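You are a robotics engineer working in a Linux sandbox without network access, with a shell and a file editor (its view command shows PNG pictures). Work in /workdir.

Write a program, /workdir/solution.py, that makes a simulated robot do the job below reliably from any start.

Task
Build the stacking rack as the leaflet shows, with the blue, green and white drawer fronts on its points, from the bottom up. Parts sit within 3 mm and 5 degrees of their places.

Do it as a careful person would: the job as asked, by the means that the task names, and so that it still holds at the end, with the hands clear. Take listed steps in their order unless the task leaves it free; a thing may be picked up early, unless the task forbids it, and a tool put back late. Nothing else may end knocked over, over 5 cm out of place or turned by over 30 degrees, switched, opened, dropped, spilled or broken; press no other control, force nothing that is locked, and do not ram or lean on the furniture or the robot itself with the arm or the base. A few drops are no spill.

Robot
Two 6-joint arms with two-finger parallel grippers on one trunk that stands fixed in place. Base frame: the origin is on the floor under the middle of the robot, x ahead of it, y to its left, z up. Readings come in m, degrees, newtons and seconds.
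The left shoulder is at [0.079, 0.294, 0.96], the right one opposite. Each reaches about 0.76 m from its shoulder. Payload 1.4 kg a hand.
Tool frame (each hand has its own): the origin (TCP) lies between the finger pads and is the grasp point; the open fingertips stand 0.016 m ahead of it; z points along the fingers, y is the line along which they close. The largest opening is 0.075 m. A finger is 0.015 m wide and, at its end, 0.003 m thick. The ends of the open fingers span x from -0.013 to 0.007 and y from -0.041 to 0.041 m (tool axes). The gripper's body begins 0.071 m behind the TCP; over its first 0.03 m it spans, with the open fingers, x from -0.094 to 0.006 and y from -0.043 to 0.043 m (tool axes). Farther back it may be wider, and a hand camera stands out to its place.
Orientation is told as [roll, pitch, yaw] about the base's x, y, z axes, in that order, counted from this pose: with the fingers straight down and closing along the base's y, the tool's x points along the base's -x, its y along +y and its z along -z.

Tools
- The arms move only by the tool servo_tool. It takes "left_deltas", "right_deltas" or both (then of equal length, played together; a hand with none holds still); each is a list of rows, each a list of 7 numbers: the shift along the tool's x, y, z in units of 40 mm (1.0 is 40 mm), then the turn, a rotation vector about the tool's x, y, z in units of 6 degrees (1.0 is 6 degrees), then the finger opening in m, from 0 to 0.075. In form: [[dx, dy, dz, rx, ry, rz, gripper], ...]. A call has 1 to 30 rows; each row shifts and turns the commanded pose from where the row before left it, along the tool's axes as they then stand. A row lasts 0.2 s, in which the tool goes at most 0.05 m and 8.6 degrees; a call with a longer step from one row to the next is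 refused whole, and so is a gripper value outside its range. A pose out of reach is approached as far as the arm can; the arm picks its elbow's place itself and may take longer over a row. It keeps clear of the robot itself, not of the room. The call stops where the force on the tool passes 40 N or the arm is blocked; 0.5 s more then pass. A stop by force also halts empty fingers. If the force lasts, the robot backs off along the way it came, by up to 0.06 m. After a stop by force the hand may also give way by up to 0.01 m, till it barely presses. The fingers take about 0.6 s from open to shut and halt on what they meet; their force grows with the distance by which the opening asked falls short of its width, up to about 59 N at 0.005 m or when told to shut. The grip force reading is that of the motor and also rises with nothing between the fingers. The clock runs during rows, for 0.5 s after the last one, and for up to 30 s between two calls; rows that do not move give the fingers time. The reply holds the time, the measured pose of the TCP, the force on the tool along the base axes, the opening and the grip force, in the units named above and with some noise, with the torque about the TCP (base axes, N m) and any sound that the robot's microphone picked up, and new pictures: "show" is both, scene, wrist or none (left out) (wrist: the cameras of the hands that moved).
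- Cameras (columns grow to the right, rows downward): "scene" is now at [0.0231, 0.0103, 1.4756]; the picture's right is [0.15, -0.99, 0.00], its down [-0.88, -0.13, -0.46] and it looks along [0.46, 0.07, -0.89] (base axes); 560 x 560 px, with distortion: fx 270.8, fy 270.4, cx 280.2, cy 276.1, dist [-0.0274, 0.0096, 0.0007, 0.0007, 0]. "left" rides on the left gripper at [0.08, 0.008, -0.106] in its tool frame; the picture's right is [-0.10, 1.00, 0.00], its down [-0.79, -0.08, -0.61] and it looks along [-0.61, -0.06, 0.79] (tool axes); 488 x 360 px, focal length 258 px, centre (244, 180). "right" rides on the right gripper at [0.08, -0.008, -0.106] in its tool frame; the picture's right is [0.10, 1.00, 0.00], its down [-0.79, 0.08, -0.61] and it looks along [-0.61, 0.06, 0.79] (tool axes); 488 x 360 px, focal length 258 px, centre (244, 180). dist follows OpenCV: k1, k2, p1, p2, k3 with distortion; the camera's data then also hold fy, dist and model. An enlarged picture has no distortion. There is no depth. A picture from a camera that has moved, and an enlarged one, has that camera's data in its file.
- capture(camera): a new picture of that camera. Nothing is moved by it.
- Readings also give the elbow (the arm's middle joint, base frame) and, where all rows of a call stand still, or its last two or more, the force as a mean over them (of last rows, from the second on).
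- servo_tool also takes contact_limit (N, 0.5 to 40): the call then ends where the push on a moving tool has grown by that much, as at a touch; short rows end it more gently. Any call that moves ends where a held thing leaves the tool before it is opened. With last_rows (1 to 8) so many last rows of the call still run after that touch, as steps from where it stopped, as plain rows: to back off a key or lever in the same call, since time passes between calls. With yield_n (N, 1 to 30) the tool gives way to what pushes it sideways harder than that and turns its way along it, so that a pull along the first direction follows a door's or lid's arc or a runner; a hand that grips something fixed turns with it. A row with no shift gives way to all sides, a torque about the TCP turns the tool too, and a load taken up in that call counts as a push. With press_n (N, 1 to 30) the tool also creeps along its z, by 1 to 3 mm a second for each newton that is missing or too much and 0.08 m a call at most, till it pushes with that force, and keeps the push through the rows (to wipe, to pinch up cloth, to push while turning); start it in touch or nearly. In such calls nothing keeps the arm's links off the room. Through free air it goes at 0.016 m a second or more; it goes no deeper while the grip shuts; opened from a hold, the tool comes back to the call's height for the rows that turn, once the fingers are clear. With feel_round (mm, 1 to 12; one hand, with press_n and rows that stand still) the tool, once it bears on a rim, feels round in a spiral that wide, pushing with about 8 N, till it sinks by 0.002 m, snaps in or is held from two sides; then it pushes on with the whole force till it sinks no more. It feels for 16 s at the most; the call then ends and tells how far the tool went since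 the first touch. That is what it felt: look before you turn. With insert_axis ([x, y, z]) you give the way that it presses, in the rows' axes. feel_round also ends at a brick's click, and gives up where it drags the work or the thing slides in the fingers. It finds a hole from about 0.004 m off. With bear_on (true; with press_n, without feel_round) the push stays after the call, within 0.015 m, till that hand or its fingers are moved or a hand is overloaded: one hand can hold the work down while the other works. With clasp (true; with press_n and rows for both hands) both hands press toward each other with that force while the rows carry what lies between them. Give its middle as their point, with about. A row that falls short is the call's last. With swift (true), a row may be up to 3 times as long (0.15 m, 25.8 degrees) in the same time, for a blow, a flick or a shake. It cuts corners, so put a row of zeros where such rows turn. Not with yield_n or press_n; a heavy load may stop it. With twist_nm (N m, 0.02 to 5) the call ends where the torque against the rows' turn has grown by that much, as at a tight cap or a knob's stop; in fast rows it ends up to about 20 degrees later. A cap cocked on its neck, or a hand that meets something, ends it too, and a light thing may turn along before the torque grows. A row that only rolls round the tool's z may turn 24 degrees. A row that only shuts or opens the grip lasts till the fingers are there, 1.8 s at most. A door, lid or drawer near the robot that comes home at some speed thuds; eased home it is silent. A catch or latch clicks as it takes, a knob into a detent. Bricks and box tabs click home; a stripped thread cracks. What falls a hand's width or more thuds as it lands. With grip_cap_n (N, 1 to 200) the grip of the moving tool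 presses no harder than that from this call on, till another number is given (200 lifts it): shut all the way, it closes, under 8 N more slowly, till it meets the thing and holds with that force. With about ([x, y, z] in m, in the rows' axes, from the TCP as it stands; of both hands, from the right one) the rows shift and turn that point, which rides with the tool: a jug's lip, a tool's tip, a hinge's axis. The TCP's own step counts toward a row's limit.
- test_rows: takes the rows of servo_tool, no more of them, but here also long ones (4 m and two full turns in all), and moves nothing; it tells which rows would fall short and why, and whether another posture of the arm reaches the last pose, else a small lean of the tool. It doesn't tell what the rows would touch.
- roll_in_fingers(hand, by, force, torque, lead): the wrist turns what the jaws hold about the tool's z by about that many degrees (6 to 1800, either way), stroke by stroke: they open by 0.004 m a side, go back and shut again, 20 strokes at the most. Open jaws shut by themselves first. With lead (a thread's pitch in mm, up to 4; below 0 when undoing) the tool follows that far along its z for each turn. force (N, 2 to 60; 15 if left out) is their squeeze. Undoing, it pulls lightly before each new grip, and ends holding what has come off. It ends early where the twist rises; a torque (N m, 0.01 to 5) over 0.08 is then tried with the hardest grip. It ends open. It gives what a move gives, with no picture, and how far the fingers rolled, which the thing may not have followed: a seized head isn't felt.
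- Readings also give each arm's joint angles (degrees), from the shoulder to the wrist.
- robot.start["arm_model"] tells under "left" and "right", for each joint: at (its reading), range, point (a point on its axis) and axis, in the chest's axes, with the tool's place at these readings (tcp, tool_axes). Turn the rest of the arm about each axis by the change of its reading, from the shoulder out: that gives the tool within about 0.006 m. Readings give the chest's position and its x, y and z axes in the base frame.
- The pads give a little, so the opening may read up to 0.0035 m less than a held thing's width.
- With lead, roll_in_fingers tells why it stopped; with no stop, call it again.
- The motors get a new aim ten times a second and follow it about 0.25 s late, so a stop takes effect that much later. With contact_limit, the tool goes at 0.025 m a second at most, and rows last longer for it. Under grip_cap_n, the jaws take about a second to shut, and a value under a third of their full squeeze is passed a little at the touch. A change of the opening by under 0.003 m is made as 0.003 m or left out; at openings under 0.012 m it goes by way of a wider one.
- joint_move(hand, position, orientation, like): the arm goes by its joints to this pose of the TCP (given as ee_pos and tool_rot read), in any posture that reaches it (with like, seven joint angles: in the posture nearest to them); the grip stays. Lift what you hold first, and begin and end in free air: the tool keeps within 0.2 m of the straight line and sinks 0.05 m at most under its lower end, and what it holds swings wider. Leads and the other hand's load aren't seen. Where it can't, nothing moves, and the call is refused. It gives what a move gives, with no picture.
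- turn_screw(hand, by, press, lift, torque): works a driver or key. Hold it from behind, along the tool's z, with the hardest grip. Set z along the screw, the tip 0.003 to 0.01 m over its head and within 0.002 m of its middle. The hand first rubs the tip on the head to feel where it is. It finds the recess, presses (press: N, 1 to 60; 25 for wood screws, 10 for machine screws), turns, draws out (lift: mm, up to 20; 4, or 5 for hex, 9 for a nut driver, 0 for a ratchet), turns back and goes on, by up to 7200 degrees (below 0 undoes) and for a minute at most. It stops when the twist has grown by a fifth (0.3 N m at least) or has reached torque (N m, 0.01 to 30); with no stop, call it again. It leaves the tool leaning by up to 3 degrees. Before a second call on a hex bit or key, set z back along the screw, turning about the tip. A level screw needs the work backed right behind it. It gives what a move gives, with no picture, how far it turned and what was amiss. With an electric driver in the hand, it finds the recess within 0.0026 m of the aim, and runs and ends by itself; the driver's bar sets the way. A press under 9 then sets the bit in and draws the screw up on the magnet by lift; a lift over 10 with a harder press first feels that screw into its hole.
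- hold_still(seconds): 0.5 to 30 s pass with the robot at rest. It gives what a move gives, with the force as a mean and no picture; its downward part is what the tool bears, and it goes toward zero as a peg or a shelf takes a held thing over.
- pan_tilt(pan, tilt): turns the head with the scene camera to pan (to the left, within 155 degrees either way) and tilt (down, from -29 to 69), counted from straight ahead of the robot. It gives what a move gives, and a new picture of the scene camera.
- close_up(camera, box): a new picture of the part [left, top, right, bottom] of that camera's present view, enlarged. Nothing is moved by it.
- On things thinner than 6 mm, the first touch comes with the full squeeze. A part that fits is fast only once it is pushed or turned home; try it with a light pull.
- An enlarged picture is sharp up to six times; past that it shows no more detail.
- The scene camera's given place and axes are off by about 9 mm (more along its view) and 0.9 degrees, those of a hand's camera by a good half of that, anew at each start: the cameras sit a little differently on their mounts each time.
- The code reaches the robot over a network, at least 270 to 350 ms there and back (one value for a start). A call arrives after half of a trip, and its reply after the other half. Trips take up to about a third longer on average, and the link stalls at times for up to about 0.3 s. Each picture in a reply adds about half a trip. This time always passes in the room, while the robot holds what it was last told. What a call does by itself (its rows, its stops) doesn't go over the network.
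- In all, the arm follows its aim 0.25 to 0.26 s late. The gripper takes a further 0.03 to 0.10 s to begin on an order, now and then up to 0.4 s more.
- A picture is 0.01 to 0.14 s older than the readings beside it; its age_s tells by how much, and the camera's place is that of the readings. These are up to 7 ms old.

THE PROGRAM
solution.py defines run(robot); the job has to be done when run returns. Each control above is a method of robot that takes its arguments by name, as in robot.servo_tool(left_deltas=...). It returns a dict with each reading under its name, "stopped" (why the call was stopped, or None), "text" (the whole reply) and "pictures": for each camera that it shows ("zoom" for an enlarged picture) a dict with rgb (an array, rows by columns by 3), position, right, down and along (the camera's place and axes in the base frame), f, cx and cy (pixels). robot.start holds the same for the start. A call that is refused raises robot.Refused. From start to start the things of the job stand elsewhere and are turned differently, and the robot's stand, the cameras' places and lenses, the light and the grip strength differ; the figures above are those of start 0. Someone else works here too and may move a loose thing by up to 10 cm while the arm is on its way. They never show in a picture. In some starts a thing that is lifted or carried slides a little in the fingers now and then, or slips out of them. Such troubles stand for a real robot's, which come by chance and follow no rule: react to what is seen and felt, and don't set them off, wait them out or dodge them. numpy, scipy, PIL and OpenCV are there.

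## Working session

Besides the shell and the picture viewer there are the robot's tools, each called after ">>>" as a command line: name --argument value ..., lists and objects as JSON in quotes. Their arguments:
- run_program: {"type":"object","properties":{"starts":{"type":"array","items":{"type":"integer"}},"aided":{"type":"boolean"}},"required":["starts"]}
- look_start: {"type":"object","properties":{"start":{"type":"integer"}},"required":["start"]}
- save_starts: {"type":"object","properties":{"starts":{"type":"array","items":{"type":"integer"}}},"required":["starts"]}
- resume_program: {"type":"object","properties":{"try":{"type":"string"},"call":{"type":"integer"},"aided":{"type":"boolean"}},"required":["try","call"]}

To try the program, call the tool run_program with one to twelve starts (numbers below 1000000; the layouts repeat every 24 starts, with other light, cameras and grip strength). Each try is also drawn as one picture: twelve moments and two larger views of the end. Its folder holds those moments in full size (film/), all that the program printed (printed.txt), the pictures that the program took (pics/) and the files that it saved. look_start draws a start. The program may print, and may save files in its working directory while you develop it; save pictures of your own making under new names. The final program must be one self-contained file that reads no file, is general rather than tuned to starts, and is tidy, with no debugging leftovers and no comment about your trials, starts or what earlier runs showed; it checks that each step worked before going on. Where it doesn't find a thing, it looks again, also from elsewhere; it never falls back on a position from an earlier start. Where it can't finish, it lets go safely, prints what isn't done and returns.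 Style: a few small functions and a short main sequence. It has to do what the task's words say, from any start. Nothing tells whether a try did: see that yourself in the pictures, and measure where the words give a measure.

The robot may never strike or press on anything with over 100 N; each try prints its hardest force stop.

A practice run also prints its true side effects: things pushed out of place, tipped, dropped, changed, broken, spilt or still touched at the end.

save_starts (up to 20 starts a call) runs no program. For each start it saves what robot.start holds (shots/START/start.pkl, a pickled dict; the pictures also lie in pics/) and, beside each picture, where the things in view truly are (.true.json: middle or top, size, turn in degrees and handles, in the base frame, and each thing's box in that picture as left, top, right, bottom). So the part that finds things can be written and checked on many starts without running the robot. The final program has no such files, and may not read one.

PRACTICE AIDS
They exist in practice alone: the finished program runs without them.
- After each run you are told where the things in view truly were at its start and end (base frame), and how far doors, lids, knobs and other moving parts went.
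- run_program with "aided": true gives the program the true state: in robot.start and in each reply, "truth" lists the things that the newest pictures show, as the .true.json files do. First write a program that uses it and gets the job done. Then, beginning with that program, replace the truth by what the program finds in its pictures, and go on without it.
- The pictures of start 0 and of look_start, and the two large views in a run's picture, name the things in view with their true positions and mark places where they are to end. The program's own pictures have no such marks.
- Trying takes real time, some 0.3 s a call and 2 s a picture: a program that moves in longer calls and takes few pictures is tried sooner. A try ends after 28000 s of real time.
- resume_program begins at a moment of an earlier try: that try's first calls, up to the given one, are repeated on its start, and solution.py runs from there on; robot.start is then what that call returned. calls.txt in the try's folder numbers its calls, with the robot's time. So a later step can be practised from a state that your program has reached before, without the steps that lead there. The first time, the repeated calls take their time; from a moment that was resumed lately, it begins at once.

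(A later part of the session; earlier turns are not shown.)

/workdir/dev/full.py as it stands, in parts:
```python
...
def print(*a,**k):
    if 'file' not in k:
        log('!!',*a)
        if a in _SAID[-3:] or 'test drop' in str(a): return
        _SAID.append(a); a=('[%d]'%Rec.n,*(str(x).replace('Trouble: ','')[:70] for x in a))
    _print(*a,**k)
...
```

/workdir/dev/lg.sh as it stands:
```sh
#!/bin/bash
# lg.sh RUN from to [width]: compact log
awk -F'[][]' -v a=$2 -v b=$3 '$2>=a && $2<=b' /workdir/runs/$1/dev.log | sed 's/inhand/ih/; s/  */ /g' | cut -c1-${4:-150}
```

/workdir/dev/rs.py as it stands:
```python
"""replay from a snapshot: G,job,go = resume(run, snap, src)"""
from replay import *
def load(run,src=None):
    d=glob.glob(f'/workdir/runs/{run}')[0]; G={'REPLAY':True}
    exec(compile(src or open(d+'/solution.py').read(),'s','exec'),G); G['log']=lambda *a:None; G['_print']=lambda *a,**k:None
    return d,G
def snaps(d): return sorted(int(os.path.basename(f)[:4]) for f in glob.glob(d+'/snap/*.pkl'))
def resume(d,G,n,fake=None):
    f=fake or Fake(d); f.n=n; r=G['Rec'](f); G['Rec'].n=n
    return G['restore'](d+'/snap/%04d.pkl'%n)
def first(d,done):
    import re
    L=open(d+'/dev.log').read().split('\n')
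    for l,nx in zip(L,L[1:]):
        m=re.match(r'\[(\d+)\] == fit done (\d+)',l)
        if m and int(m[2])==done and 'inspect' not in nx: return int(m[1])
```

```bash
cd /workdir; cat src/g_arm.py; cd dev; cat rv.py; ./lg.sh 040_start39 476 510 220
```

```text
# ---------------------------------------------------------------- the arms

STIFFNESS = np.array([80, 80, 80, 10, 10, 10.0])            # N m a radian
SHAKE = np.outer([0.8, -0.62, 0.46, -0.32, 0.2, -0.1, 0], [1, 0, 0, 0, 1, 1]) * DEG  # frees joints from friction
LEANS = np.arange(-40, 20) * DEG
STRAIGHT = 15 * DEG                                         # with a straighter elbow the arm is unsteady
CRUISE = 0.11                                               # over the table; clears a standing post
DETOURS = [(up, back) for up in (0, 0.03, 0.06, 0.1, 0.15, 0.21) for back in (0, 0.06, 0.14)]
WEIGHTS = {'front': 2.6, 'post': 0.6, 'rail': 0.25, 'tie': 0.3, 'base': 0.0}  # N


def ball_row(a, b, radius):
    """Balls that fill the space between two centres (mm)."""
    count = 1 + int(np.ceil(norm(np.subtract(b, a)) / (1.4 * radius)))
    return np.c_[np.linspace(a, b, count), np.full(count, radius)] * MM


FINGER = np.concatenate([ball_row((6.5 - r, r, z), (back + r, r, z), r) for z, back, r in (
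    (14.3, -6.5, 1.7), (10.5, -10, 2.2), (5.5, -14, 2.9), (-1, -19, 3.7), (-9, -26, 4.9), (-19, -36, 6.5),
    (-32, -52, 9.5), (-50, -92, 14))])
HAND = np.concatenate([*(ball_row((-6, y, -77), (-85, y, -77), 14) for y in (-33, -11, 11, 33)),
                       ball_row((-44, 0, -110), (-44, 0, -175), 30), ball_row((-85, -15, -97), (-85, 15, -97), 15),
                       ball_row((-5, 0, -122), (65, 0, -122), 9), ball_row((86, -8, -122), (86, 8, -122), 15)])
LINKS = {2: ball_row((0, 0, 0), (0, 0, 252), 38),
         3: np.r_[ball_row((-45, 0, 74), (-80, 0, 74), 32), ball_row((-45, 0, 30), (-45, 0, 30), 35)]}


def place_balls(poses, balls):
    centres = apply(poses, balls[:, :3])
    return np.concatenate([centres, np.broadcast_to(balls[:, 3:], centres.shape[:-1] + (1,))], -1)


def hand_balls(opening):
    finger = FINGER + [0, opening / 2, 0, 0]
    return np.r_[finger, finger * [1, -1, 1, 1], HAND]


class Arm:
    """One arm: where its tool truly is, and how to bring it somewhere.

    Joint angles are those of the readings; poses are true ones.
    """

    def __init__(self, robot, world, side):
        self.robot, self.world, self.side, self.held, self.grips = robot, world, side, None, None
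        belief, start = world.belief, robot.start
        self.linkage = Linkage(start['arm_model'][side], np.array(start['chest position']))
        self.root = Frame(belief, None, np.eye(4), spread(2, 2, 2, 0.1, 0.1, 0.1))
        self.offset, self.drift = Angles(belief, np.eye(6) * (2.5 * DEG) ** 2), Angles(belief, DRIFT)
        self.aim = self.reading(start)
        self.q, self.width = self.linkage.inverse(self.aim), start[side + '_grip_width']
        self.opening, self.lag = self.width, np.zeros(6)
        mount = invert(self.aim) @ camera_pose(start['pictures'][side])
        self.camera = Frame(belief, self, mount, spread(4, 4, 5, 0.7, 0.7, 0.7))
        self.home = np.array([90 if side == 'left' else -90, 0, 80, 80, 0, 0]) * DEG

    def reading(self, reply):
        pose = shift(*reply[self.side + '_ee_pos'])
        pose[:3, :3] = Rotation.from_euler('xyz', reply[self.side + '_tool_rot'], degrees=True).as_matrix()
        return pose @ turn(1, np.pi)

    def true(self, q):
        return q + self.offset.value + self.drift.value

    def pose(self, q=None):
        return self.root.pose() @ self.linkage.forward(self.true(self.q if q is None else q))

    def level_axes(self):
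        """Ahead, aside and up for the hand, as columns."""
        aside = unit(self.pose()[:3, 1] * (X + Y))
        return np.c_[np.cross(aside, Z), aside, Z]

    def jacobian(self):
        out, screws = self.root.jacobian(), self.linkage.screws(self.true(self.q))
        out[:, self.offset.slot] = out[:, self.drift.slot] = adjoint(self.root.pose()) @ screws
        return out

    def joints(self, poses):
        return self.linkage.inverse(invert(self.root.pose()) @ poses) - self.true(0)

    def room(self, q):
        """The angle that is left to the nearest joint limit, or to a nearly straight elbow."""
        straight = np.minimum(q, self.true(q))[..., 2] - self.linkage.bend - STRAIGHT
        return np.minimum(np.minimum(q - self.linkage.low, self.linkage.high - q).min(-1), straight)

    def allowed(self, q):
        """The nearest joint angles that may be asked for."""
        lack = np.maximum(self.linkage.bend + STRAIGHT - DEG - q[..., 2:3], 0)
        return np.clip(q + lack * [0, -0.5, 1, -0.5, 0, 0], self.linkage.low + 1.5 * DEG, self.linkage.high - 1.5 * DEG)

    def nearest(self, poses):
        """Joint angles for poses in free air; to reach them, the tool leans about its TCP as little as will do."""
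        x, y, z = np.moveaxis(poses[..., None, :3, 3], -1, 0)
        pivots = shift(x, y, z) @ turn(2, np.arctan2(y - self.linkage.hub[1], x - self.linkage.hub[0]))
        q = self.joints(pivots @ turn(1, LEANS) @ invert(pivots) @ poses[..., None, :, :])
        best = (np.abs(LEANS) + 8 * np.maximum(4 * DEG - self.room(q), 0)).argmin(-1)
        return self.allowed(np.take_along_axis(q, best[..., None, None], -2)[..., 0, :])

    def balls(self, q, opening, load=NO_BALLS):
        """The space that the arm takes up, with a load that is given in the tool's axes."""
        frames = [self.root.pose() @ frame for frame in self.linkage.frames(self.true(q))]
        return np.concatenate([place_balls(frames[-1], np.r_[hand_balls(opening), load]),
                               *(place_balls(frames[link], balls) for link, balls in LINKS.items())], -2)

    def space(self, q, opening):
        """The arm's balls, each with a margin that grows with its distance from the fingers."""
        balls = self.balls(q, opening)
        far = norm(balls[..., :3] - self.pose(q)[..., None, :3, 3])
        balls[..., 3] += np.clip(0.06 * far - 2 * MM, 0, 0.012)
        return balls

    def droop(self, q):
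        """How far the held part's weight bends each joint."""
        if not self.held:
            return np.zeros(6)
        force, centre = WEIGHTS[self.held.kind] * Z, (self.pose(q) @ self.held.local)[:3, 3]
        return self.linkage.screws(self.true(q)).T @ np.r_[force, np.cross(centre, force)] / STIFFNESS

    def lead(self, q):
        """Where to aim so that the tool, with its lag and load, comes to rest at those joint angles."""
        pose = self.linkage.forward(self.allowed(q) + self.droop(q))
        pose = upright(pose) @ from_step(self.lag) @ invert(upright(pose)) @ pose
        return self.linkage.forward(self.allowed(self.linkage.inverse(pose)))

    def learn(self, goal, share, most):
        """Adds a share of the tool's miss to the lag, up to the most in shift and in turn."""
        miss = np.r_[(goal - self.pose())[:3, 3], to_step(goal @ invert(self.pose()))[3:]]
        self.lag = np.clip(self.lag + share * miss, -np.repeat(most, 3), np.repeat(most, 3))

    def drive(self, path, opening=None, rest=1, show=False):
        """Follows joint angles row by row. Gives the reply."""
        if any(self.room(q) < -30 * DEG for q in path):
            raise Trouble(f'the way leads out of the {self.side} arm\'s reach')
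        self.opening = np.clip(self.opening if opening is None else opening, 0, 0.075)
        rows = []
        for aim in map(self.lead, path):
            while norm(to_step(invert(self.aim) @ aim)) > 1e-6:
                step = to_step(invert(self.aim) @ aim)
                step /= np.ceil(max(norm(step[:3]) / 0.048, norm(step[3:]) / (8.3 * DEG)))
                rows.append([*(step[:3] / 0.04), *(step[3:] / (6 * DEG)), self.opening])
                self.aim = self.aim @ from_step(step)
        rows += [[0, 0, 0, 0, 0, 0, self.opening]] * max(rest, not rows)
        for first in range(0, len(rows), 30):
            deltas = {self.side + '_deltas': np.array(rows[first:first + 30], float).tolist()}
            reply = self.robot.servo_tool(**deltas, show='wrist' if show and first + 30 >= len(rows) else 'none')
            self.sense(reply)
            if reply['stopped'] or 'out of reach' in reply['text']:
                self.regain(reply)
                raise Trouble(f"the {self.side} arm fell short: {reply['stopped'] or 'out of reach'}")
        self.world.brush(place_balls(self.pose(), hand_balls(self.width)))
        return reply

    def sense(self, reply):
        q = self.linkage.inverse(self.reading(reply))
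        keep = np.exp(-np.abs(q - self.q).max() / (30 * DEG) - 0.01)
        self.drift.value *= keep
        self.world.belief.loosen(self.drift, (1 - keep ** 2) * DRIFT, keep)
        self.q, self.width = q, reply[self.side + '_grip_width']

    def regain(self, reply):
        """After a stop the robot's aim is unknown, so it is set to where the tool stands."""
        self.aim = self.reading(reply)
        with contextlib.suppress(self.robot.Refused):
            self.sense(self.robot.joint_move(hand=self.side, position=reply[self.side + '_ee_pos'],
                                             orientation=reply[self.side + '_tool_rot'],
                                             like=reply[self.side + '_joint angles']))

    def sweep(self, a, b, step=0.035):
        """Joint angles that lead evenly from one posture to another."""
        poses = self.linkage.forward(np.linspace(a, b, 6))
        steps = np.array([to_step(invert(one) @ other) for one, other in zip(poses, poses[1:])])
        count = int(np.ceil(5 * max(norm(steps[:, :3]).max(), 0.3 * norm(steps[:, 3:]).max(), 1e-6) / step))
        return np.linspace(a, b, count + 1)[1:]

    def route(self, goal, opening):
        """A path to the goal's joint angles that keeps clear of everything."""
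        solids, load = self.world.solids(self.held), NO_BALLS
        if self.held:
            load = apply(self.held.local, self.held.shape.edges[::3, :3])
            load = np.c_[load, np.full(len(load), MM)]
        ends = self.pose(np.array([self.q, goal]))[:, :3, 3]

        @functools.cache
        def tightest(a, b):
            path = self.sweep(a, b, 0.015)
            away = norm(self.pose(path)[:, None, :3, 3] - ends).min(1)
            gaps = self.world.clearance(self.balls(path, opening, load), solids).min(1)
            return gaps[gaps < 0.35 * away - 2 * MM].min(initial=np.inf)

        def stations(q):
            out = turn(2, q[0])[:3, 0]
            moves = np.array([up * Z - back * out for up, back in DETOURS])
            found = np.r_[[q], self.nearest(shift(*moves[1:].T) @ self.pose(q))]
            balls = self.balls(found, opening, load)
            low = np.maximum(self.world.table.pose()[2, 3] + CRUISE - (balls[..., 2] - balls[..., 3]).min(1), 0)
            brink = np.maximum(0.08 - self.world.inland[cells(self.pose(found)[:, :3, 3])], 0) * bool(self.held)
            return zip(norm(moves) + 5 * low * (norm(ends[0, :2] - ends[1, :2]) > 0.06) + 2 * brink, found)

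        pairs = sorted(itertools.product(stations(self.q), stations(goal)), key=lambda pair: pair[0][0] + pair[1][0])
        for gap, ((_, a), (_, b)) in itertools.product((0.022, 0.01, 0.003, -0.003), pairs):
            if all(tightest(tuple(one), tuple(other)) > gap for one, other in ((self.q, a), (b, goal), (a, b))):
                return np.concatenate([self.sweep(self.q, a), self.sweep(a, b), self.sweep(b, goal)])
        raise Trouble(f'the {self.side} arm has no clear path')

    def travel(self, goal, opening=None):
        self.drive(self.route(goal, max(self.width, opening or 0)), opening)

    def hover(self, goal, learning):
        """Comes down on the goal from just above it, and learns by how much the tool lags."""
        down = self.allowed(self.joints(shift(z=np.linspace(8 * MM, 0, len(SHAKE))) @ goal))
        reply = self.drive(np.r_[self.sweep(self.q, down[0], 0.025), down + SHAKE], show=True)
        self.learn(goal, learning, (15 * MM, 3 * DEG))
        return reply

    def plumb(self, goal, start, end, step, show=False, up=Z):
        """Moves straight between two heights over the goal, and at the end no longer bears what it holds."""
        heights = np.linspace(start, end, 2 + int(abs(end - start) / step))[1:]
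        path = self.joints(shift(*np.outer(up, heights)) @ goal)
        return self.drive(np.r_[path, path[-1] - np.outer([0.5, 1], self.droop(path[-1]))], show=show)

    def rise(self, height, up=Z):
        """Goes straight up, slowly at first, as far as the joints allow."""
        heights = np.r_[3, 6, 10, 15, 21, 28, np.arange(40, 200, 15)] * MM
        self.drive(self.nearest(shift(*np.outer(up, heights[heights <= height + MM])) @ self.pose()))

    def grip(self, opening):
        self.drive([], opening, rest=3)

    def picture(self):
        """A reply with a picture that is taken once the arm is at rest."""
        return self.drive([], show=True)

    def fingers(self):
        """The balls of the hand that can be in its camera's view."""
        return place_balls(self.pose(), hand_balls(self.width)[:2 * len(FINGER) + 24])

    def view(self, reply):
        return View(reply['pictures'][self.side], self.camera)

    def look(self, reply, doubts=(), limit=0.5):
        """Brings the world up to date with the hand camera's picture in the reply."""
        return self.world.observe(self.view(reply), self.fingers(), doubts, limit)
"""rv.py RUN n..: overlays, replayed from the last snapshot before the first n (env NEW=1: with the present source)"""
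from rs import *
ns=list(map(int,sys.argv[2:])); src=source()+''.join(open(f).read() for f in('hooks.py','full.py')) if os.environ.get('NEW') else None
d,G=load(sys.argv[1],src); os.environ['UPTO']=str(max(ns)); ims=[];lab=[]
if os.environ.get('V'): G['log']=lambda *a:print(G['Rec'].n,*a)
def on_view(world,view,balls,out):
    if G['Rec'].n not in ns or G['Rec'].n in lab: return
    sc=float(os.environ.get('SC',1.3)); lab.append(G['Rec'].n)
    if view.size[0]<600:
        b=(np.array(eval(os.environ.get('BOX','(0,0,488,360)')))*sc).astype(int); o=overlay(G,world,view,balls,sc,out) if not os.environ.get('RAW') else np.array(Image.fromarray(view.rgb).resize((int(488*sc),int(360*sc)),Image.BICUBIC)); ims.append(o[b[1]:b[3],b[0]:b[2]])
    else:
        z=float(os.environ.get('HZ',1.5)); o=overlay(G,world,view,balls,z,out) if not os.environ.get('RAW') else np.array(Image.fromarray(view.rgb).resize(tuple((view.size*z).astype(int)),Image.BICUBIC))
        at=world.base.pose()[:3,3]+[0,0,.14] if not os.environ.get('AT') else np.array(eval(os.environ['AT']))
        u,v=(view.project(G['apply'](G['invert'](view.camera.pose()),at[None]))[0]*z).astype(int); w,h=int(244*sc),int(180*sc)
        ims.append(o[max(v-h,0):v+h,max(u-w,0):u+w])
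G['ON_VIEW']=on_view
job=resume(d,G,max(s for s in snaps(d) if s<min(ns))); G['JOB']=job
try: job.build()
except End: pass
except Exception as e: print('EXC',repr(e))
mont(ims,'/workdir/v/a.png',min(len(ims),int(os.environ.get('COLS',2))),1,lab)
[476] see cam1.2mm/0.22 bl1:0.67 ra7:0.84 po14:0.88 ra10:0.66 ba0:0.53 ra8:0.81 ra9:0.91 po18:0.84 po12:0.65 po17:0.59 gr2:0.23 *po16:0.86 ih [-0. -0. -0.1 0. -0.1 -0. ]
[476] misfit 2.7 15.5
[477] see cam0.9mm/0.30 bl1:0.73 ra7:0.80 po14:0.93 ra10:0.59 ba0:0.42 ra9:0.91 po18:0.82 gr2:0.18 ra11:0.73 po17:0.65 ra8:0.88 po12:0.79 po19:0.91 *po16:0.87 ih [ 0.1 -0.1 -0. -0. -0.1 -0. ]
[477] misfit 3.8 -0.7
[477] >> release width 21.0 t=1066
[480] see cam5.2mm/0.82 ra9:0.87 ra10:0.89 po17:0.78 bl1:0.38 po14:0.91 ra7:0.80 ba0:0.36 po12:0.86 po18:0.63 ra8:0.84 gr2:0.69 po13:0.78 *po16:0.90
[480] == survey done 13
[488] see cam0.4mm/0.01 ra6:0.94 ra7:0.60 ti4:0.89 ti5:0.86 gr2:0.95 wh3:0.99 po16:0.85 po19:0.91 po17:0.86 ba0:0.89 po15:0.92 po14:0.83 ra9:0.84 ra8:0.87 ra11:0.56 ra10:0.86 bl1:0.51 po18:0.88
[488] >> ADOPT ra7 0.91/68 table [0.65 0.04 0.74] tilt 0
[488] == fit done 13
[488] == inspect done 13
[488] FRONT wrist gr2 [-0.7 1.9] true [-0.6 1.1]
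[488] == survey done 13
[494] see cam0.1mm/0.00 ra6:0.93 ra7:0.92 ti4:0.90 ti5:0.86 gr2:0.97 wh3:0.99 po16:0.83 po19:0.89 po15:0.92 po17:0.87 ba0:0.90 po14:0.82 ra9:0.88 ra8:0.87 ra10:0.84 ra11:0.60 bl1:0.57 po18:0.89 po12:0.81
[494] FRONT head gr2 [-0.5 1.8] true [-0.6 1.1]
[494] offs gr2 [-0.5 1.8 0.3] False
[494] == fit done 12
[494] >> clasp left gr2 cost 0.1 skew 0 pitch 10 at [0.48 0.31 0.86] grip [ 0. 0. 39.] head -30 t=0
[496] see cam1.4mm/0.29 po19:0.89 po17:0.83 po15:0.79 ra8:0.87 ra7:0.94 po18:0.77 ba0:0.92 ra11:0.70 *gr2:0.95
[497] see cam0.3mm/0.11 po19:0.91 po17:0.68 po15:0.84 po18:0.90 ra8:0.88 ba0:0.95 ra11:0.65 *gr2:0.92
[501] see cam0.5mm/0.11 po19:0.88 po17:0.82 po15:0.89 ra11:0.56 po18:0.87 ba0:0.88 ra8:0.87 *gr2:0.96 ih [-0.9 0.4 1.1 0. 0.2 -0.1]
[501] >> put gr2 [0.49 0.31 0.86] t=1108
[503] see cam0.3mm/0.06 po19:0.85 po15:0.81 po17:0.88 ra11:0.40 po18:0.79 ra8:0.90 ba0:0.83 *gr2:0.95 ih [-0.2 0. 0.1 -0. -0.1 0. ]
[504] see cam0.2mm/0.13 po19:0.85 po18:0.89 po17:0.72 ra11:0.50 ba0:0.88 po15:0.86 ra8:0.89 *gr2:0.96 ih [-0. 0. 0. 0. -0. 0.]
[504] misfit 1.8 7.1
[505] see cam0.2mm/0.06 po19:0.87 po18:0.91 ba0:0.91 ra11:0.60 po15:0.84 po17:0.70 ra8:0.88 *gr2:0.98 ih [ 0. 0. 0. 0. -0. 0.]
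[505] misfit 0.5 8.0
[506] see cam0.6mm/0.11 po19:0.84 po18:0.86 ba0:0.90 ra11:0.53 po15:0.87 po17:0.65 ra8:0.88 *gr2:0.98 ih [-0.2 0.1 -0. 0.1 0.1 0. ]
[506] misfit 1.9 1.8
[506] >> release width 21.0 t=1119
[509] see cam0.6mm/0.08 po19:0.90 po17:0.81 po15:0.87 ra8:0.83 po18:0.90 ba0:0.93 ra11:0.65 ra7:0.89 *gr2:0.94
[509] misfit 3.4 0.0
[509] == fit done 13
[509] == inspect done 13
[509] FRONT wrist gr2 [ 2.8 -1.8] true [ 1.9 -2.3]
[509] == survey done 13
```

```bash
cd /workdir/dev; SC=1.2 COLS=3 python3 rv.py 040_start39 358 360 362 368 373 375; grep -n -i "po16\|post" ../runs/040_start39/dev.log | grep -i "right" | head; ./lg.sh 040_start39 0 60 200 | grep -v "^$" | head -40
```

```text
347:[356] >> clasp right po16 cost 0.6 skew 0 pitch 54 at [ 0.54 -0.24  0.74] grip [ 0.  0. 50.] head -15 t=806
[11] see cam28.5mm/3.56 ra7:0.49 ra8:0.24 ra11:0.19 ra9:0.32 po16:0.11 po14:0.42 po15:0.30 po17:0.08 po18:0.27 po12:0.29 po19:0.23 ti4:0.13 ra10:0.20 ra6:0.19 ti5:0.43 po13:0.50 ba0:0.09
[13] see cam11.5mm/1.13 po15:0.34 po16:0.17 ra6:0.87 po19:0.09 po17:0.27
[15] see cam4.2mm/0.92 ti4:0.60 ra10:0.81 ra8:0.25 ba0:0.33 ra11:0.72 ra9:0.66 ti5:0.65
[17] see cam2.5mm/0.77 ra8:0.23 ra7:0.56 ba0:0.34 po17:0.63 ra9:0.78 po19:0.23 ra10:0.47 po16:0.00
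[19] see cam13.2mm/1.67 ra9:0.68 ra11:0.73 po13:0.64 po12:0.73 po14:0.79 ra8:0.64 ra10:0.32 po15:0.32 po16:0.22 po18:0.77 po17:0.68 ra7:0.60 ba0:0.34 ra6:0.62 po19:0.21 ti4:0.38
[22] see cam11.2mm/2.50 ba0:0.86 ra10:0.56 ra7:0.85 ra11:0.69 ra8:0.72 po18:0.77 ti4:0.96 po12:0.85 ra9:0.31 po14:0.75 po15:0.78 ti5:0.25 bl1:0.97 po19:0.00 gr2:0.87
[24] see cam15.0mm/0.62 ra9:0.80 ra8:0.80 ra10:0.87 ra6:0.58 po12:0.80 po18:0.78 po13:0.84 po17:0.78 po19:0.86 ra11:0.90 po14:0.73 po15:0.73
[26] see cam13.1mm/0.77 ba0:0.92 bl1:0.93 wh3:0.98 gr2:0.97
[28] see cam4.9mm/0.26 ra8:0.80 ra7:0.91 ba0:0.85 po19:0.87 po17:0.87 ra9:0.90
[30] see cam2.7mm/0.08 ba0:0.78 ra10:0.83 ti4:0.84 ra9:0.69 ra8:0.71 ra11:0.89 ra7:0.83 po18:0.81 po16:0.91 po12:0.92 po15:0.93 po17:0.61 po14:0.86 ti5:0.24
[30] == move_base done 0
[30] >> drag [ 0. 0.05 -0. ] -19 t=78
[30] >> clasp left ba0 cost 3.0 skew 0 pitch 15 at [0.49 0.26 0.73] grip [-85. 64. 41.] head 60 t=78
[32] see cam2.9mm/0.19 ra10:0.90 ra9:0.86 ra8:0.75 po18:0.86 po17:0.89 po14:0.86 ra7:0.87 ti4:0.88 po12:0.85 *ba0:0.82
[33] see cam0.9mm/0.16 ra9:0.79 ra10:0.86 ra8:0.70 po18:0.91 po17:0.88 ti4:0.80 po14:0.92 *ba0:0.77
[56] == survey done 0
```

View /workdir/v/a.png

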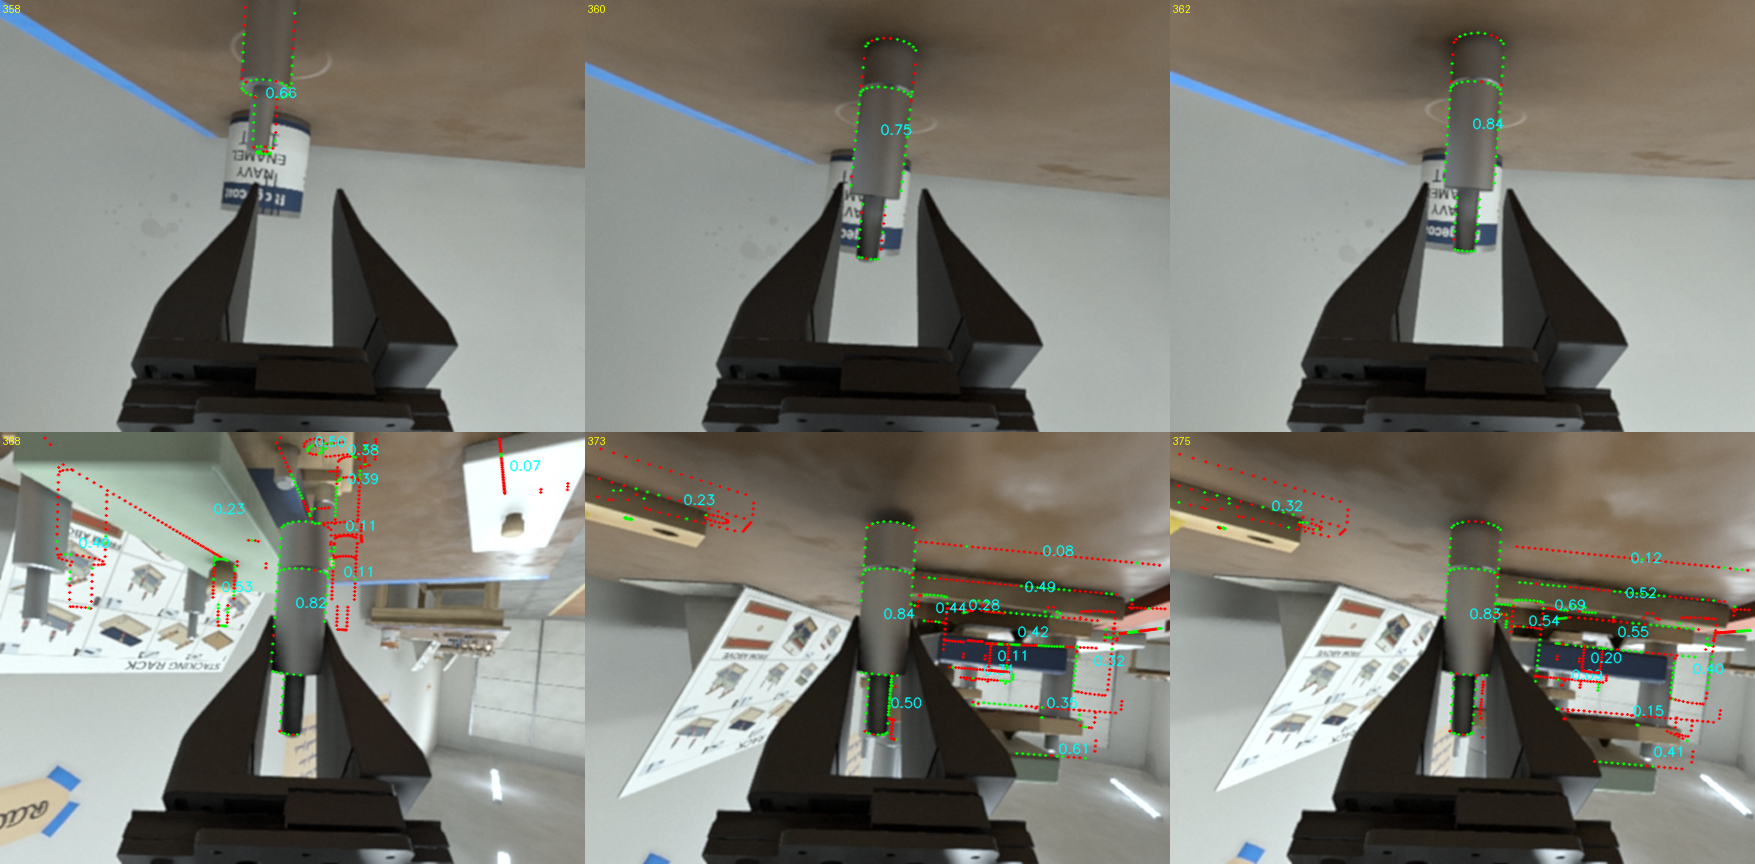

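```bash
cd /workdir/dev; cat > cal5.py <<'E'
import glob,re,sys,numpy as np
rows=[]
for f in sorted(glob.glob('/workdir/runs/0[34]*/dev.log')):
    L=[]
    for l in open(f):
        if '==' in l: break
        if ' see ' in l:
            s=[float(x) for x in re.findall(r'[a-z]{2}\d+:([0-9.]+)',l)]
            if s: L.append(np.mean(s))
    if len(L)>=8: rows.append((f.split('/')[3],L))
print(len(rows))
for n,L in rows:
    if min(L[:10])<0.62: print(n,' '.join('%.2f'%x for x in L[:12]))
A=np.array([L[:10] for n,L in rows if len(L)>=10]); print(np.round(np.percentile(A,[5,25,50],axis=0),2))
E
python3 cal5.py; cat rs.py | head -80
```

```text
51
040_start39 0.26 0.35 0.57 0.41 0.54 0.68 0.79 0.95 0.87 0.78
[[0.73 0.8  0.83 0.81 0.8  0.77 0.74 0.92 0.85 0.78]
 [0.8  0.84 0.85 0.86 0.83 0.82 0.79 0.93 0.88 0.8 ]
 [0.83 0.86 0.88 0.87 0.86 0.85 0.82 0.95 0.9  0.84]]
"""replay from a snapshot: G,job,go = resume(run, snap, src)"""
from replay import *
def load(run,src=None):
    d=glob.glob(f'/workdir/runs/{run}')[0]; G={'REPLAY':True}
    exec(compile(src or open(d+'/solution.py').read(),'s','exec'),G); G['log']=lambda *a:None; G['_print']=lambda *a,**k:None
    return d,G
def snaps(d): return sorted(int(os.path.basename(f)[:4]) for f in glob.glob(d+'/snap/*.pkl'))
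def resume(d,G,n,fake=None):
    f=fake or Fake(d); f.n=n; r=G['Rec'](f); G['Rec'].n=n
    return G['restore'](d+'/snap/%04d.pkl'%n)
def first(d,done):
    import re
    L=open(d+'/dev.log').read().split('\n')
    for l,nx in zip(L,L[1:]):
        m=re.match(r'\[(\d+)\] == fit done (\d+)',l)
        if m and int(m[2])==done and 'inspect' not in nx: return int(m[1])
```

```bash
cd /workdir; cat src/f_survey.py | sed -n 1,270p
```

```text
# ---------------------------------------------------------------- finding things from above

WOOD, STEEL = (0.55, -0.07, 0.05), (0.55, -0.47, -0.01)
UNPLACED = spread(20, 20, 0.1, 0.05, 0.05, 5)
FLAT, LEANING = spread(4, 4, 0.1, 0.05, 0.05, 3), spread(6, 6, 6, 14, 8, 5)
# Tint against the table (light, red over blue, green); length, width and height of that face; poses.
LOOKS = {
    'blue front': [((-0.05, -0.89, -0.03), (240, 90, 18), [np.eye(4)])],
    'green front': [((0.52, -0.38, 0.10), (240, 90, 18), [np.eye(4)])],
    'white front': [((0.90, -0.42, 0.01), (240, 90, 18), [np.eye(4)])],
    'base': [(WOOD, (230, 176, 14), [np.eye(4)])],
    'tie': [((0.28, 0.40, -0.16), (200, 25, 12), [np.eye(4), *TIPPED['tie']])],
    'rail': [(WOOD, (158, 26, 12), [np.eye(4), *TIPPED['rail']])],
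    'post': [(STEEL, (20, 20, 62), [np.eye(4)]), (STEEL, (62, 18, 14), TIPPED['post'])],
}


def top_view(view, height):
    """The picture laid on a level plane, as tints against the table; NaN outside the picture."""
    local = apply(invert(view.camera.pose()), np.dstack([GRID, np.full(GRID.shape[:2], height)]).reshape(-1, 3))
    pixels = view.project(local).reshape(GRID.shape).astype(np.float32)
    light = np.log(cv2.remap(cv2.GaussianBlur(view.rgb, (0, 0), 0.8), pixels, None, cv2.INTER_LINEAR) + np.float32(1))
    tints = light @ np.array([[1 / 3, 1, -0.5], [1 / 3, 0, 1], [1 / 3, -1, -0.5]], np.float32)
    tints[~view.shows(pixels)] = np.nan
    middle = tints[view.shows(pixels) & (np.abs(GRID - [0.55, 0.15]) < [0.25, 0.55]).all(-1)]
    return tints - (np.median(middle[middle[:, 1] >= np.percentile(middle[:, 1], 25)], 0) if len(middle) else np.nan)


def likeness(tints, tint):
    """How near the tints are to a part's; steel varies much in brightness."""
    tolerance = np.float32([0.36 if tint is STEEL else 0.22, 0.16, 0.06])
    return np.nan_to_num(np.exp(-norm((tints - np.float32(tint)) / tolerance) ** 4 / 4))


def patches(likely, length, width):
    """Places and headings at which a patch of that size stands out, the clearest first."""
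    half = np.array([length, width]) * MM / 2 / CELL
    steps = np.arange(-int(norm(half + 3)), int(norm(half + 3)) + 1)
    offsets = np.stack(np.meshgrid(steps, steps, indexing='ij'), -1)
    best, headings = np.zeros_like(likely), np.zeros_like(likely)
    for heading in np.arange(0, 180, 4 if length > width else 180) * DEG:
        beyond = np.abs(offsets @ turn(2, heading)[:2, :2]) - half
        beyond = beyond.max(-1) if length > width else norm(offsets) - half[0]
        inside, rim = beyond < 0, (beyond > 0.8) & (beyond < 2.2 + width / 25)
        score = cv2.filter2D(likely, -1, (inside / inside.sum() - rim / rim.sum()).astype(np.float32))
        headings[score > best] = heading
        best = np.maximum(best, score)
    while best.max() > 0.3:
        cell = np.unravel_index(best.argmax(), best.shape)
        place = shift(*GRID[cell]) @ turn(2, headings[cell])
        yield place
        best[(np.abs((GRID - GRID[cell]) @ place[:2, :2]) < np.maximum(half * CELL * 0.8, 0.012)).all(-1)] = 0


class Sighting:
    """A shape's pose in a picture, the share of its edges that match, and the weight of that evidence."""

    def __init__(self, pose, share=0.0, count=1, evidence=None, on_table=False):
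        self.pose, self.share, self.evidence, self.on_table = pose, share, evidence, on_table
        self.weight = (share - 0.65 + 0.08 * on_table) * count


class Search:
    """Looks in one picture for parts of one name whose places are not known."""

    def __init__(self, world, view, name, balls=NO_BALLS):
        self.world, self.view, self.name, self.balls = world, view, name, balls
        self.shape, self.eye = SHAPES[name.split()[-1]], view.camera.pose()[:3, 3]
        self.ground = (world.inland > 0) & ((world.leeway > 0.03) | (name in ('base', *FRONTS)))

    def outline(self, pose):
        solids = Solids([(self.shape, pose), *map(Part.placed, self.world.known())])
        return self.view.outline(self.shape, pose, solids, self.balls)

    def claimed(self):
        """Which pixels lie on the edges of the rack."""
        mask, solids = np.zeros(self.view.size[::-1], np.uint8), self.world.solids()
        for part in self.world.known(*self.world.loose()):
            points, tangents = self.view.outline(*part.placed(), solids, self.balls)
            ends = points[:, None] + tangents[:, None] * [[-2.5 * MM], [2.5 * MM]]
            pixels = self.view.project(apply(invert(self.view.camera.pose()) @ part.pose(), ends))
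            cv2.polylines(mask, list(np.round(pixels).astype(np.int32)), False, 1, 3)
        return mask > 0

    def rested(self, pose, reach):
        """The pose, slid along the line of sight till it bears on both sides of its middle; None if it can't."""
        slides = sorted(np.arange(-reach, reach + MM, 3 * MM), key=abs)
        poses = shift(*np.outer(unit(pose[:3, 3] - self.eye), slides)) @ pose
        points, solid = self.shape.edges[:, :3], self.shape.solids[0]
        world = apply(poses, points)
        gaps = np.minimum(world[..., 2] - self.world.table.pose()[2, 3], self.world.solids().distance(world, 0.03))
        gaps -= np.abs(self.shape.edges[:, 12]) * (pose[2, 2] < 0.9)
        half = (points - solid[:3])[:, solid[3:6].argmax() * (pose[2, 2] < 0.9)] > 0
        bears = np.maximum(gaps[:, half].min(1), gaps[:, ~half].min(1)) < 12 * MM
        return next(iter(poses[bears & (gaps.min(1) > -2.5 * MM)]), None)

    def flat(self, place, rest):
        """Fits the shape as lying level at about that place."""
        pose, outline = place @ rest, self.outline(place @ rest)
        if len(outline[0]) < 30:
            return Sighting(pose)
        from_place, from_table = (adjoint(invert(pose) @ axes) for axes in (place, self.world.table.pose()))
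        cov = from_place @ FLAT @ from_place.T
        camera = from_table @ self.world.relation(self.view, self.world.table)[1] @ from_table.T
        sight = np.r_[unit(self.eye - pose[:3, 3]) @ pose[:3, :3], 0, 0, 0]
        depth = np.outer(sight, sight) * (sight @ camera @ sight)
        share, step, information, pull = self.view.fit(pose, *outline, cov + camera, cov + depth)
        step = cov @ np.linalg.solve(cov + camera, step)
        return Sighting(pose @ from_step(step), share, len(outline[0]), (information, pull - information @ step),
                        place[2, 3] < self.world.table.pose()[2, 3] + MM)

    def leaning(self, place, rest):
        """Fits the shape as resting anyhow on other things. The rack's own edges are no evidence for it."""
        pose = place @ rest
        for cov in (LEANING, LEANING / 4):
            points, tangents = self.outline(pose)
            u, v = np.round(self.view.project(apply(invert(self.view.camera.pose()) @ pose, points))).astype(int).T
            own = ~self.claimed[v, u]
            if own.sum() < 30:
                return Sighting(pose)
            from_place = adjoint(invert(pose) @ place)
            share, step = self.view.fit(pose, points[own], tangents[own], *[from_place @ cov @ from_place.T] * 2)[:2]
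            pose = pose @ from_step(step)
        rested = self.rested(pose, 24 * MM) if share > 0.65 else None
        return Sighting(pose) if rested is None else Sighting(rested, share, own.sum())

    def anyhow(self, place, rests):
        """The likeliest of all the ways in which a fallen part may lie at the place."""
        level = [self.flat(place, rest) for rest in rests if rest[2, 2] > -0.9]
        level = [seen for seen in level if seen.on_table or seen.share > 0.65 and self.rested(seen.pose, 0) is not None]
        return max([*level, *(self.leaning(place, rest) for rest in rests)], key=lambda seen: seen.weight)

    def unexplained(self, middle, alike):
        """Whether a part may be there: in nothing, behind nothing, and not just one of those alike, farther off."""
        solids, alike = self.world.solids(), Solids(part.placed() for part in self.world.known() if part.name in alike)
        ray = middle + np.outer(np.arange(0, 0.3, 3 * MM), unit(middle - self.eye))
        first = (solids.distance(ray, 0.01) < 0).argmax()
        return (solids.distance(middle, 0.01) > 0 and alike.distance(ray[first], 0.01) > 0
                and self.ground[cells(middle)] and not solids.hide(self.eye, middle + 6 * MM * Z))

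    def sightings(self, level=0.0, fallen=None):
        """The parts at that level, found by colour and confirmed by their edges.

        They stand upright, unless the pose is given from which one may have fallen.
        """
        world, region = self.world, self.ground
        if level and fallen is not None:
            region = (np.abs((GRID - world.base.pose()[:2, 3]) @ world.base.pose()[:2, :2]) < [0.22, 0.19]).all(-1)
        for tint, (length, width, height), rests in LOOKS[self.name][:1 if fallen is None else None]:
            likely = likeness(top_view(self.view, world.table.pose()[2, 3] + level + height * MM), tint) * region
            places = itertools.islice(patches(likely, length, width), 24)
            places = (world.table.pose() @ shift(z=level) @ place for place in places)
            places = (place for place in places if self.unexplained(apply(place, np.outer(0.7 * height * MM, Z)),
                                                                    ['rail', 'base'] if tint is WOOD else [self.name]))
            for place in places if fallen is None else [*places, shift(z=level) @ world.levelled(fallen)]:
                seen = self.flat(place, rests[0]) if fallen is None else self.anyhow(place, rests)
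                if (seen.share > 0.65 and not world.mirage(seen.pose)
                        and self.unexplained(apply(seen.pose, self.shape.solids[:1, :3]), [self.name])):
                    yield seen

    def adopt(self, part, seen):
        """Takes the part to be lying where it was sighted."""
        world = self.world
        doubt = UNPLACED if seen.evidence else LEANING
        part.attach(world.table if seen.on_table else world.base, seen.pose, doubt, upright(seen.pose))
        part.found, part.step, part.misses, part.laid = True, None, 0, False
        if seen.evidence:
            world.belief.fuse(world.relation(self.view, part)[0], *seen.evidence)


def take_stock(world, view, names):
    """Seeks the missing parts of those names as they were laid out: upright on the table."""
    for search in (Search(world, view, name) for name in names):
        for part, seen in zip([part for part in world.missing() if part.name == search.name], search.sightings()):
            search.adopt(part, seen)


def detect(world, view, least, balls=NO_BALLS, rivals=()):
    """Seeks each missing part anywhere. A find needs the least weight, and a better share than its rival old pose."""
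    for part in sorted(world.missing(), key=lambda part: bool(part.step)):
        search, rival = Search(world, view, part.name, balls), dict(rivals).get(part, 0)
        runs = [search.sightings(level, part.pose()) for level in world.levels()]
        finds = itertools.chain(*runs) if world.base.found else search.sightings()
        finds = [seen for seen in finds if seen.weight > least and seen.share > rival + 0.08]
        if finds:
            search.adopt(part, max(finds, key=lambda seen: seen.weight))


def lies_otherwise(world, view, part, share, balls):
    """Whether a close view shows a long part to lean or to lie on another face; if so, that is adopted."""
    if share > 0.8 or not (part.kind in ('rail', 'tie') or part.tipped()):
        return False
    search = Search(world, view, part.name, balls)
    middle = part.pose() @ shift(*part.shape.solids[0, :3]) @ turn(1, np.pi / 2 * (part.kind == 'post'))
    place = shift(z=max(middle[2, 3] - world.table.pose()[2, 3] - 16 * MM, 0)) @ world.levelled(middle)
    part.found = False
    seen = search.anyhow(place, LOOKS[part.name][-1][2])
    part.found = True
    if seen.share < max(0.7, share + 0.12) or seen.pose[:, 2] @ part.pose()[:, 2] > np.cos(5 * DEG):
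        return False
    search.adopt(part, seen)
    return True


def detect_rack(world, view):
    """Seeks a rack that is no longer in its place, by its topmost plate."""
    base, plate = world.base, world.plate()
    rack = [base, *(part for part in world.known() if part.parent is base)]
    lift = invert(base.pose()) @ plate.pose()
    for part in rack:
        part.found = False
    for seen in itertools.islice(Search(world, view, plate.name).sightings(lift[2, 3]), 1):
        pose = seen.pose @ turn(2, np.pi * (seen.pose[:, 0] @ plate.pose()[:, 0] < 0)) @ shift(z=-lift[2, 3])
        base.attach(world.table, pose, UNPLACED / 100, pose)
    for part in rack:
        part.found = True


def first_line(mask):
    """The straight line on which most rows of the mask begin."""
    rows = np.flatnonzero(mask.any(1))[::3]
    return np.poly1d(siegelslopes(mask[rows].argmax(1), rows)[:2])


def map_table(world, view):
    """Maps how far each spot is from the table's edges and from tall things that are not parts."""
    top = world.table.pose()[2, 3]
    light, red, green = np.moveaxis(np.nan_to_num(top_view(view, top), nan=9), -1, 0)
    bare = (np.abs(light + 0.1) < 0.45) & (np.abs(red) < 0.2) & (np.abs(green) < 0.08)
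    points = np.dstack([GRID, np.full(GRID.shape[:2], top + MM)]).reshape(-1, 3)
    covered = world.solids().hide(view.camera.pose()[:3, 3], points).reshape(bare.shape)
    usual = bare | (cv2.dilate(covered.astype(np.uint8), np.ones((7, 7))) > 0)
    wide = cv2.morphologyEx(cv2.medianBlur(usual.astype(np.uint8), 5), cv2.MORPH_OPEN, np.ones((25, 25)))
    labels = cv2.connectedComponents(wide)[1]
    wide = labels == np.bincount(labels[covered], minlength=1).argmax()
    rows = slice(cells(np.array([0.7, 0]))[0])
    row, column = np.indices(wide.shape)
    table = ((row > first_line(wide.T)(column)) & (column > first_line(wide[rows])(row))
             & (column[:, ::-1] > first_line(wide[rows, ::-1])(row))).astype(np.uint8)
    strange = cv2.morphologyEx(cv2.medianBlur(table & ~usual, 5), cv2.MORPH_OPEN, np.ones((13, 13)))
    world.inland = cv2.distanceTransform(table, cv2.DIST_L2, 5) * CELL
    world.leeway = cv2.distanceTransform(1 - strange, cv2.DIST_L2, 5).clip(0, 100) * CELL


def mosaic(robot, camera, columns, rows, width, height):
    """One sharp picture, pieced together from enlarged pictures of the boxes at those columns and rows."""
    tiles = [robot.close_up(camera=camera, box=[u, v, u + width, v + height])['pictures']['zoom']
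             for v in rows for u in columns]
    f, middle = tiles[1]['f'], np.array([900.0, 600.0])
    rgb = np.zeros((1200, 1800, 3), np.uint8)
    for tile in tiles:
        scale = f / tile['f']
        warp = np.c_[scale * np.eye(2), middle - 0.5 - scale * (np.array([tile['cx'], tile['cy']]) - 0.5)]
        cv2.warpAffine(tile['rgb'], warp, rgb.shape[1::-1], rgb, cv2.INTER_LINEAR, cv2.BORDER_TRANSPARENT)
    left, top, width, height = cv2.boundingRect(rgb.max(2))
    return dict(tiles[1], rgb=rgb[top:top + height, left:left + width], cx=middle[0] - left, cy=middle[1] - top)


def camera_pose(picture):
    pose = shift(*picture['position'])
    pose[:3, :3] = Rotation.from_matrix(np.stack([picture[key] for key in ('right', 'down', 'along')], 1)).as_matrix()
    return pose
```

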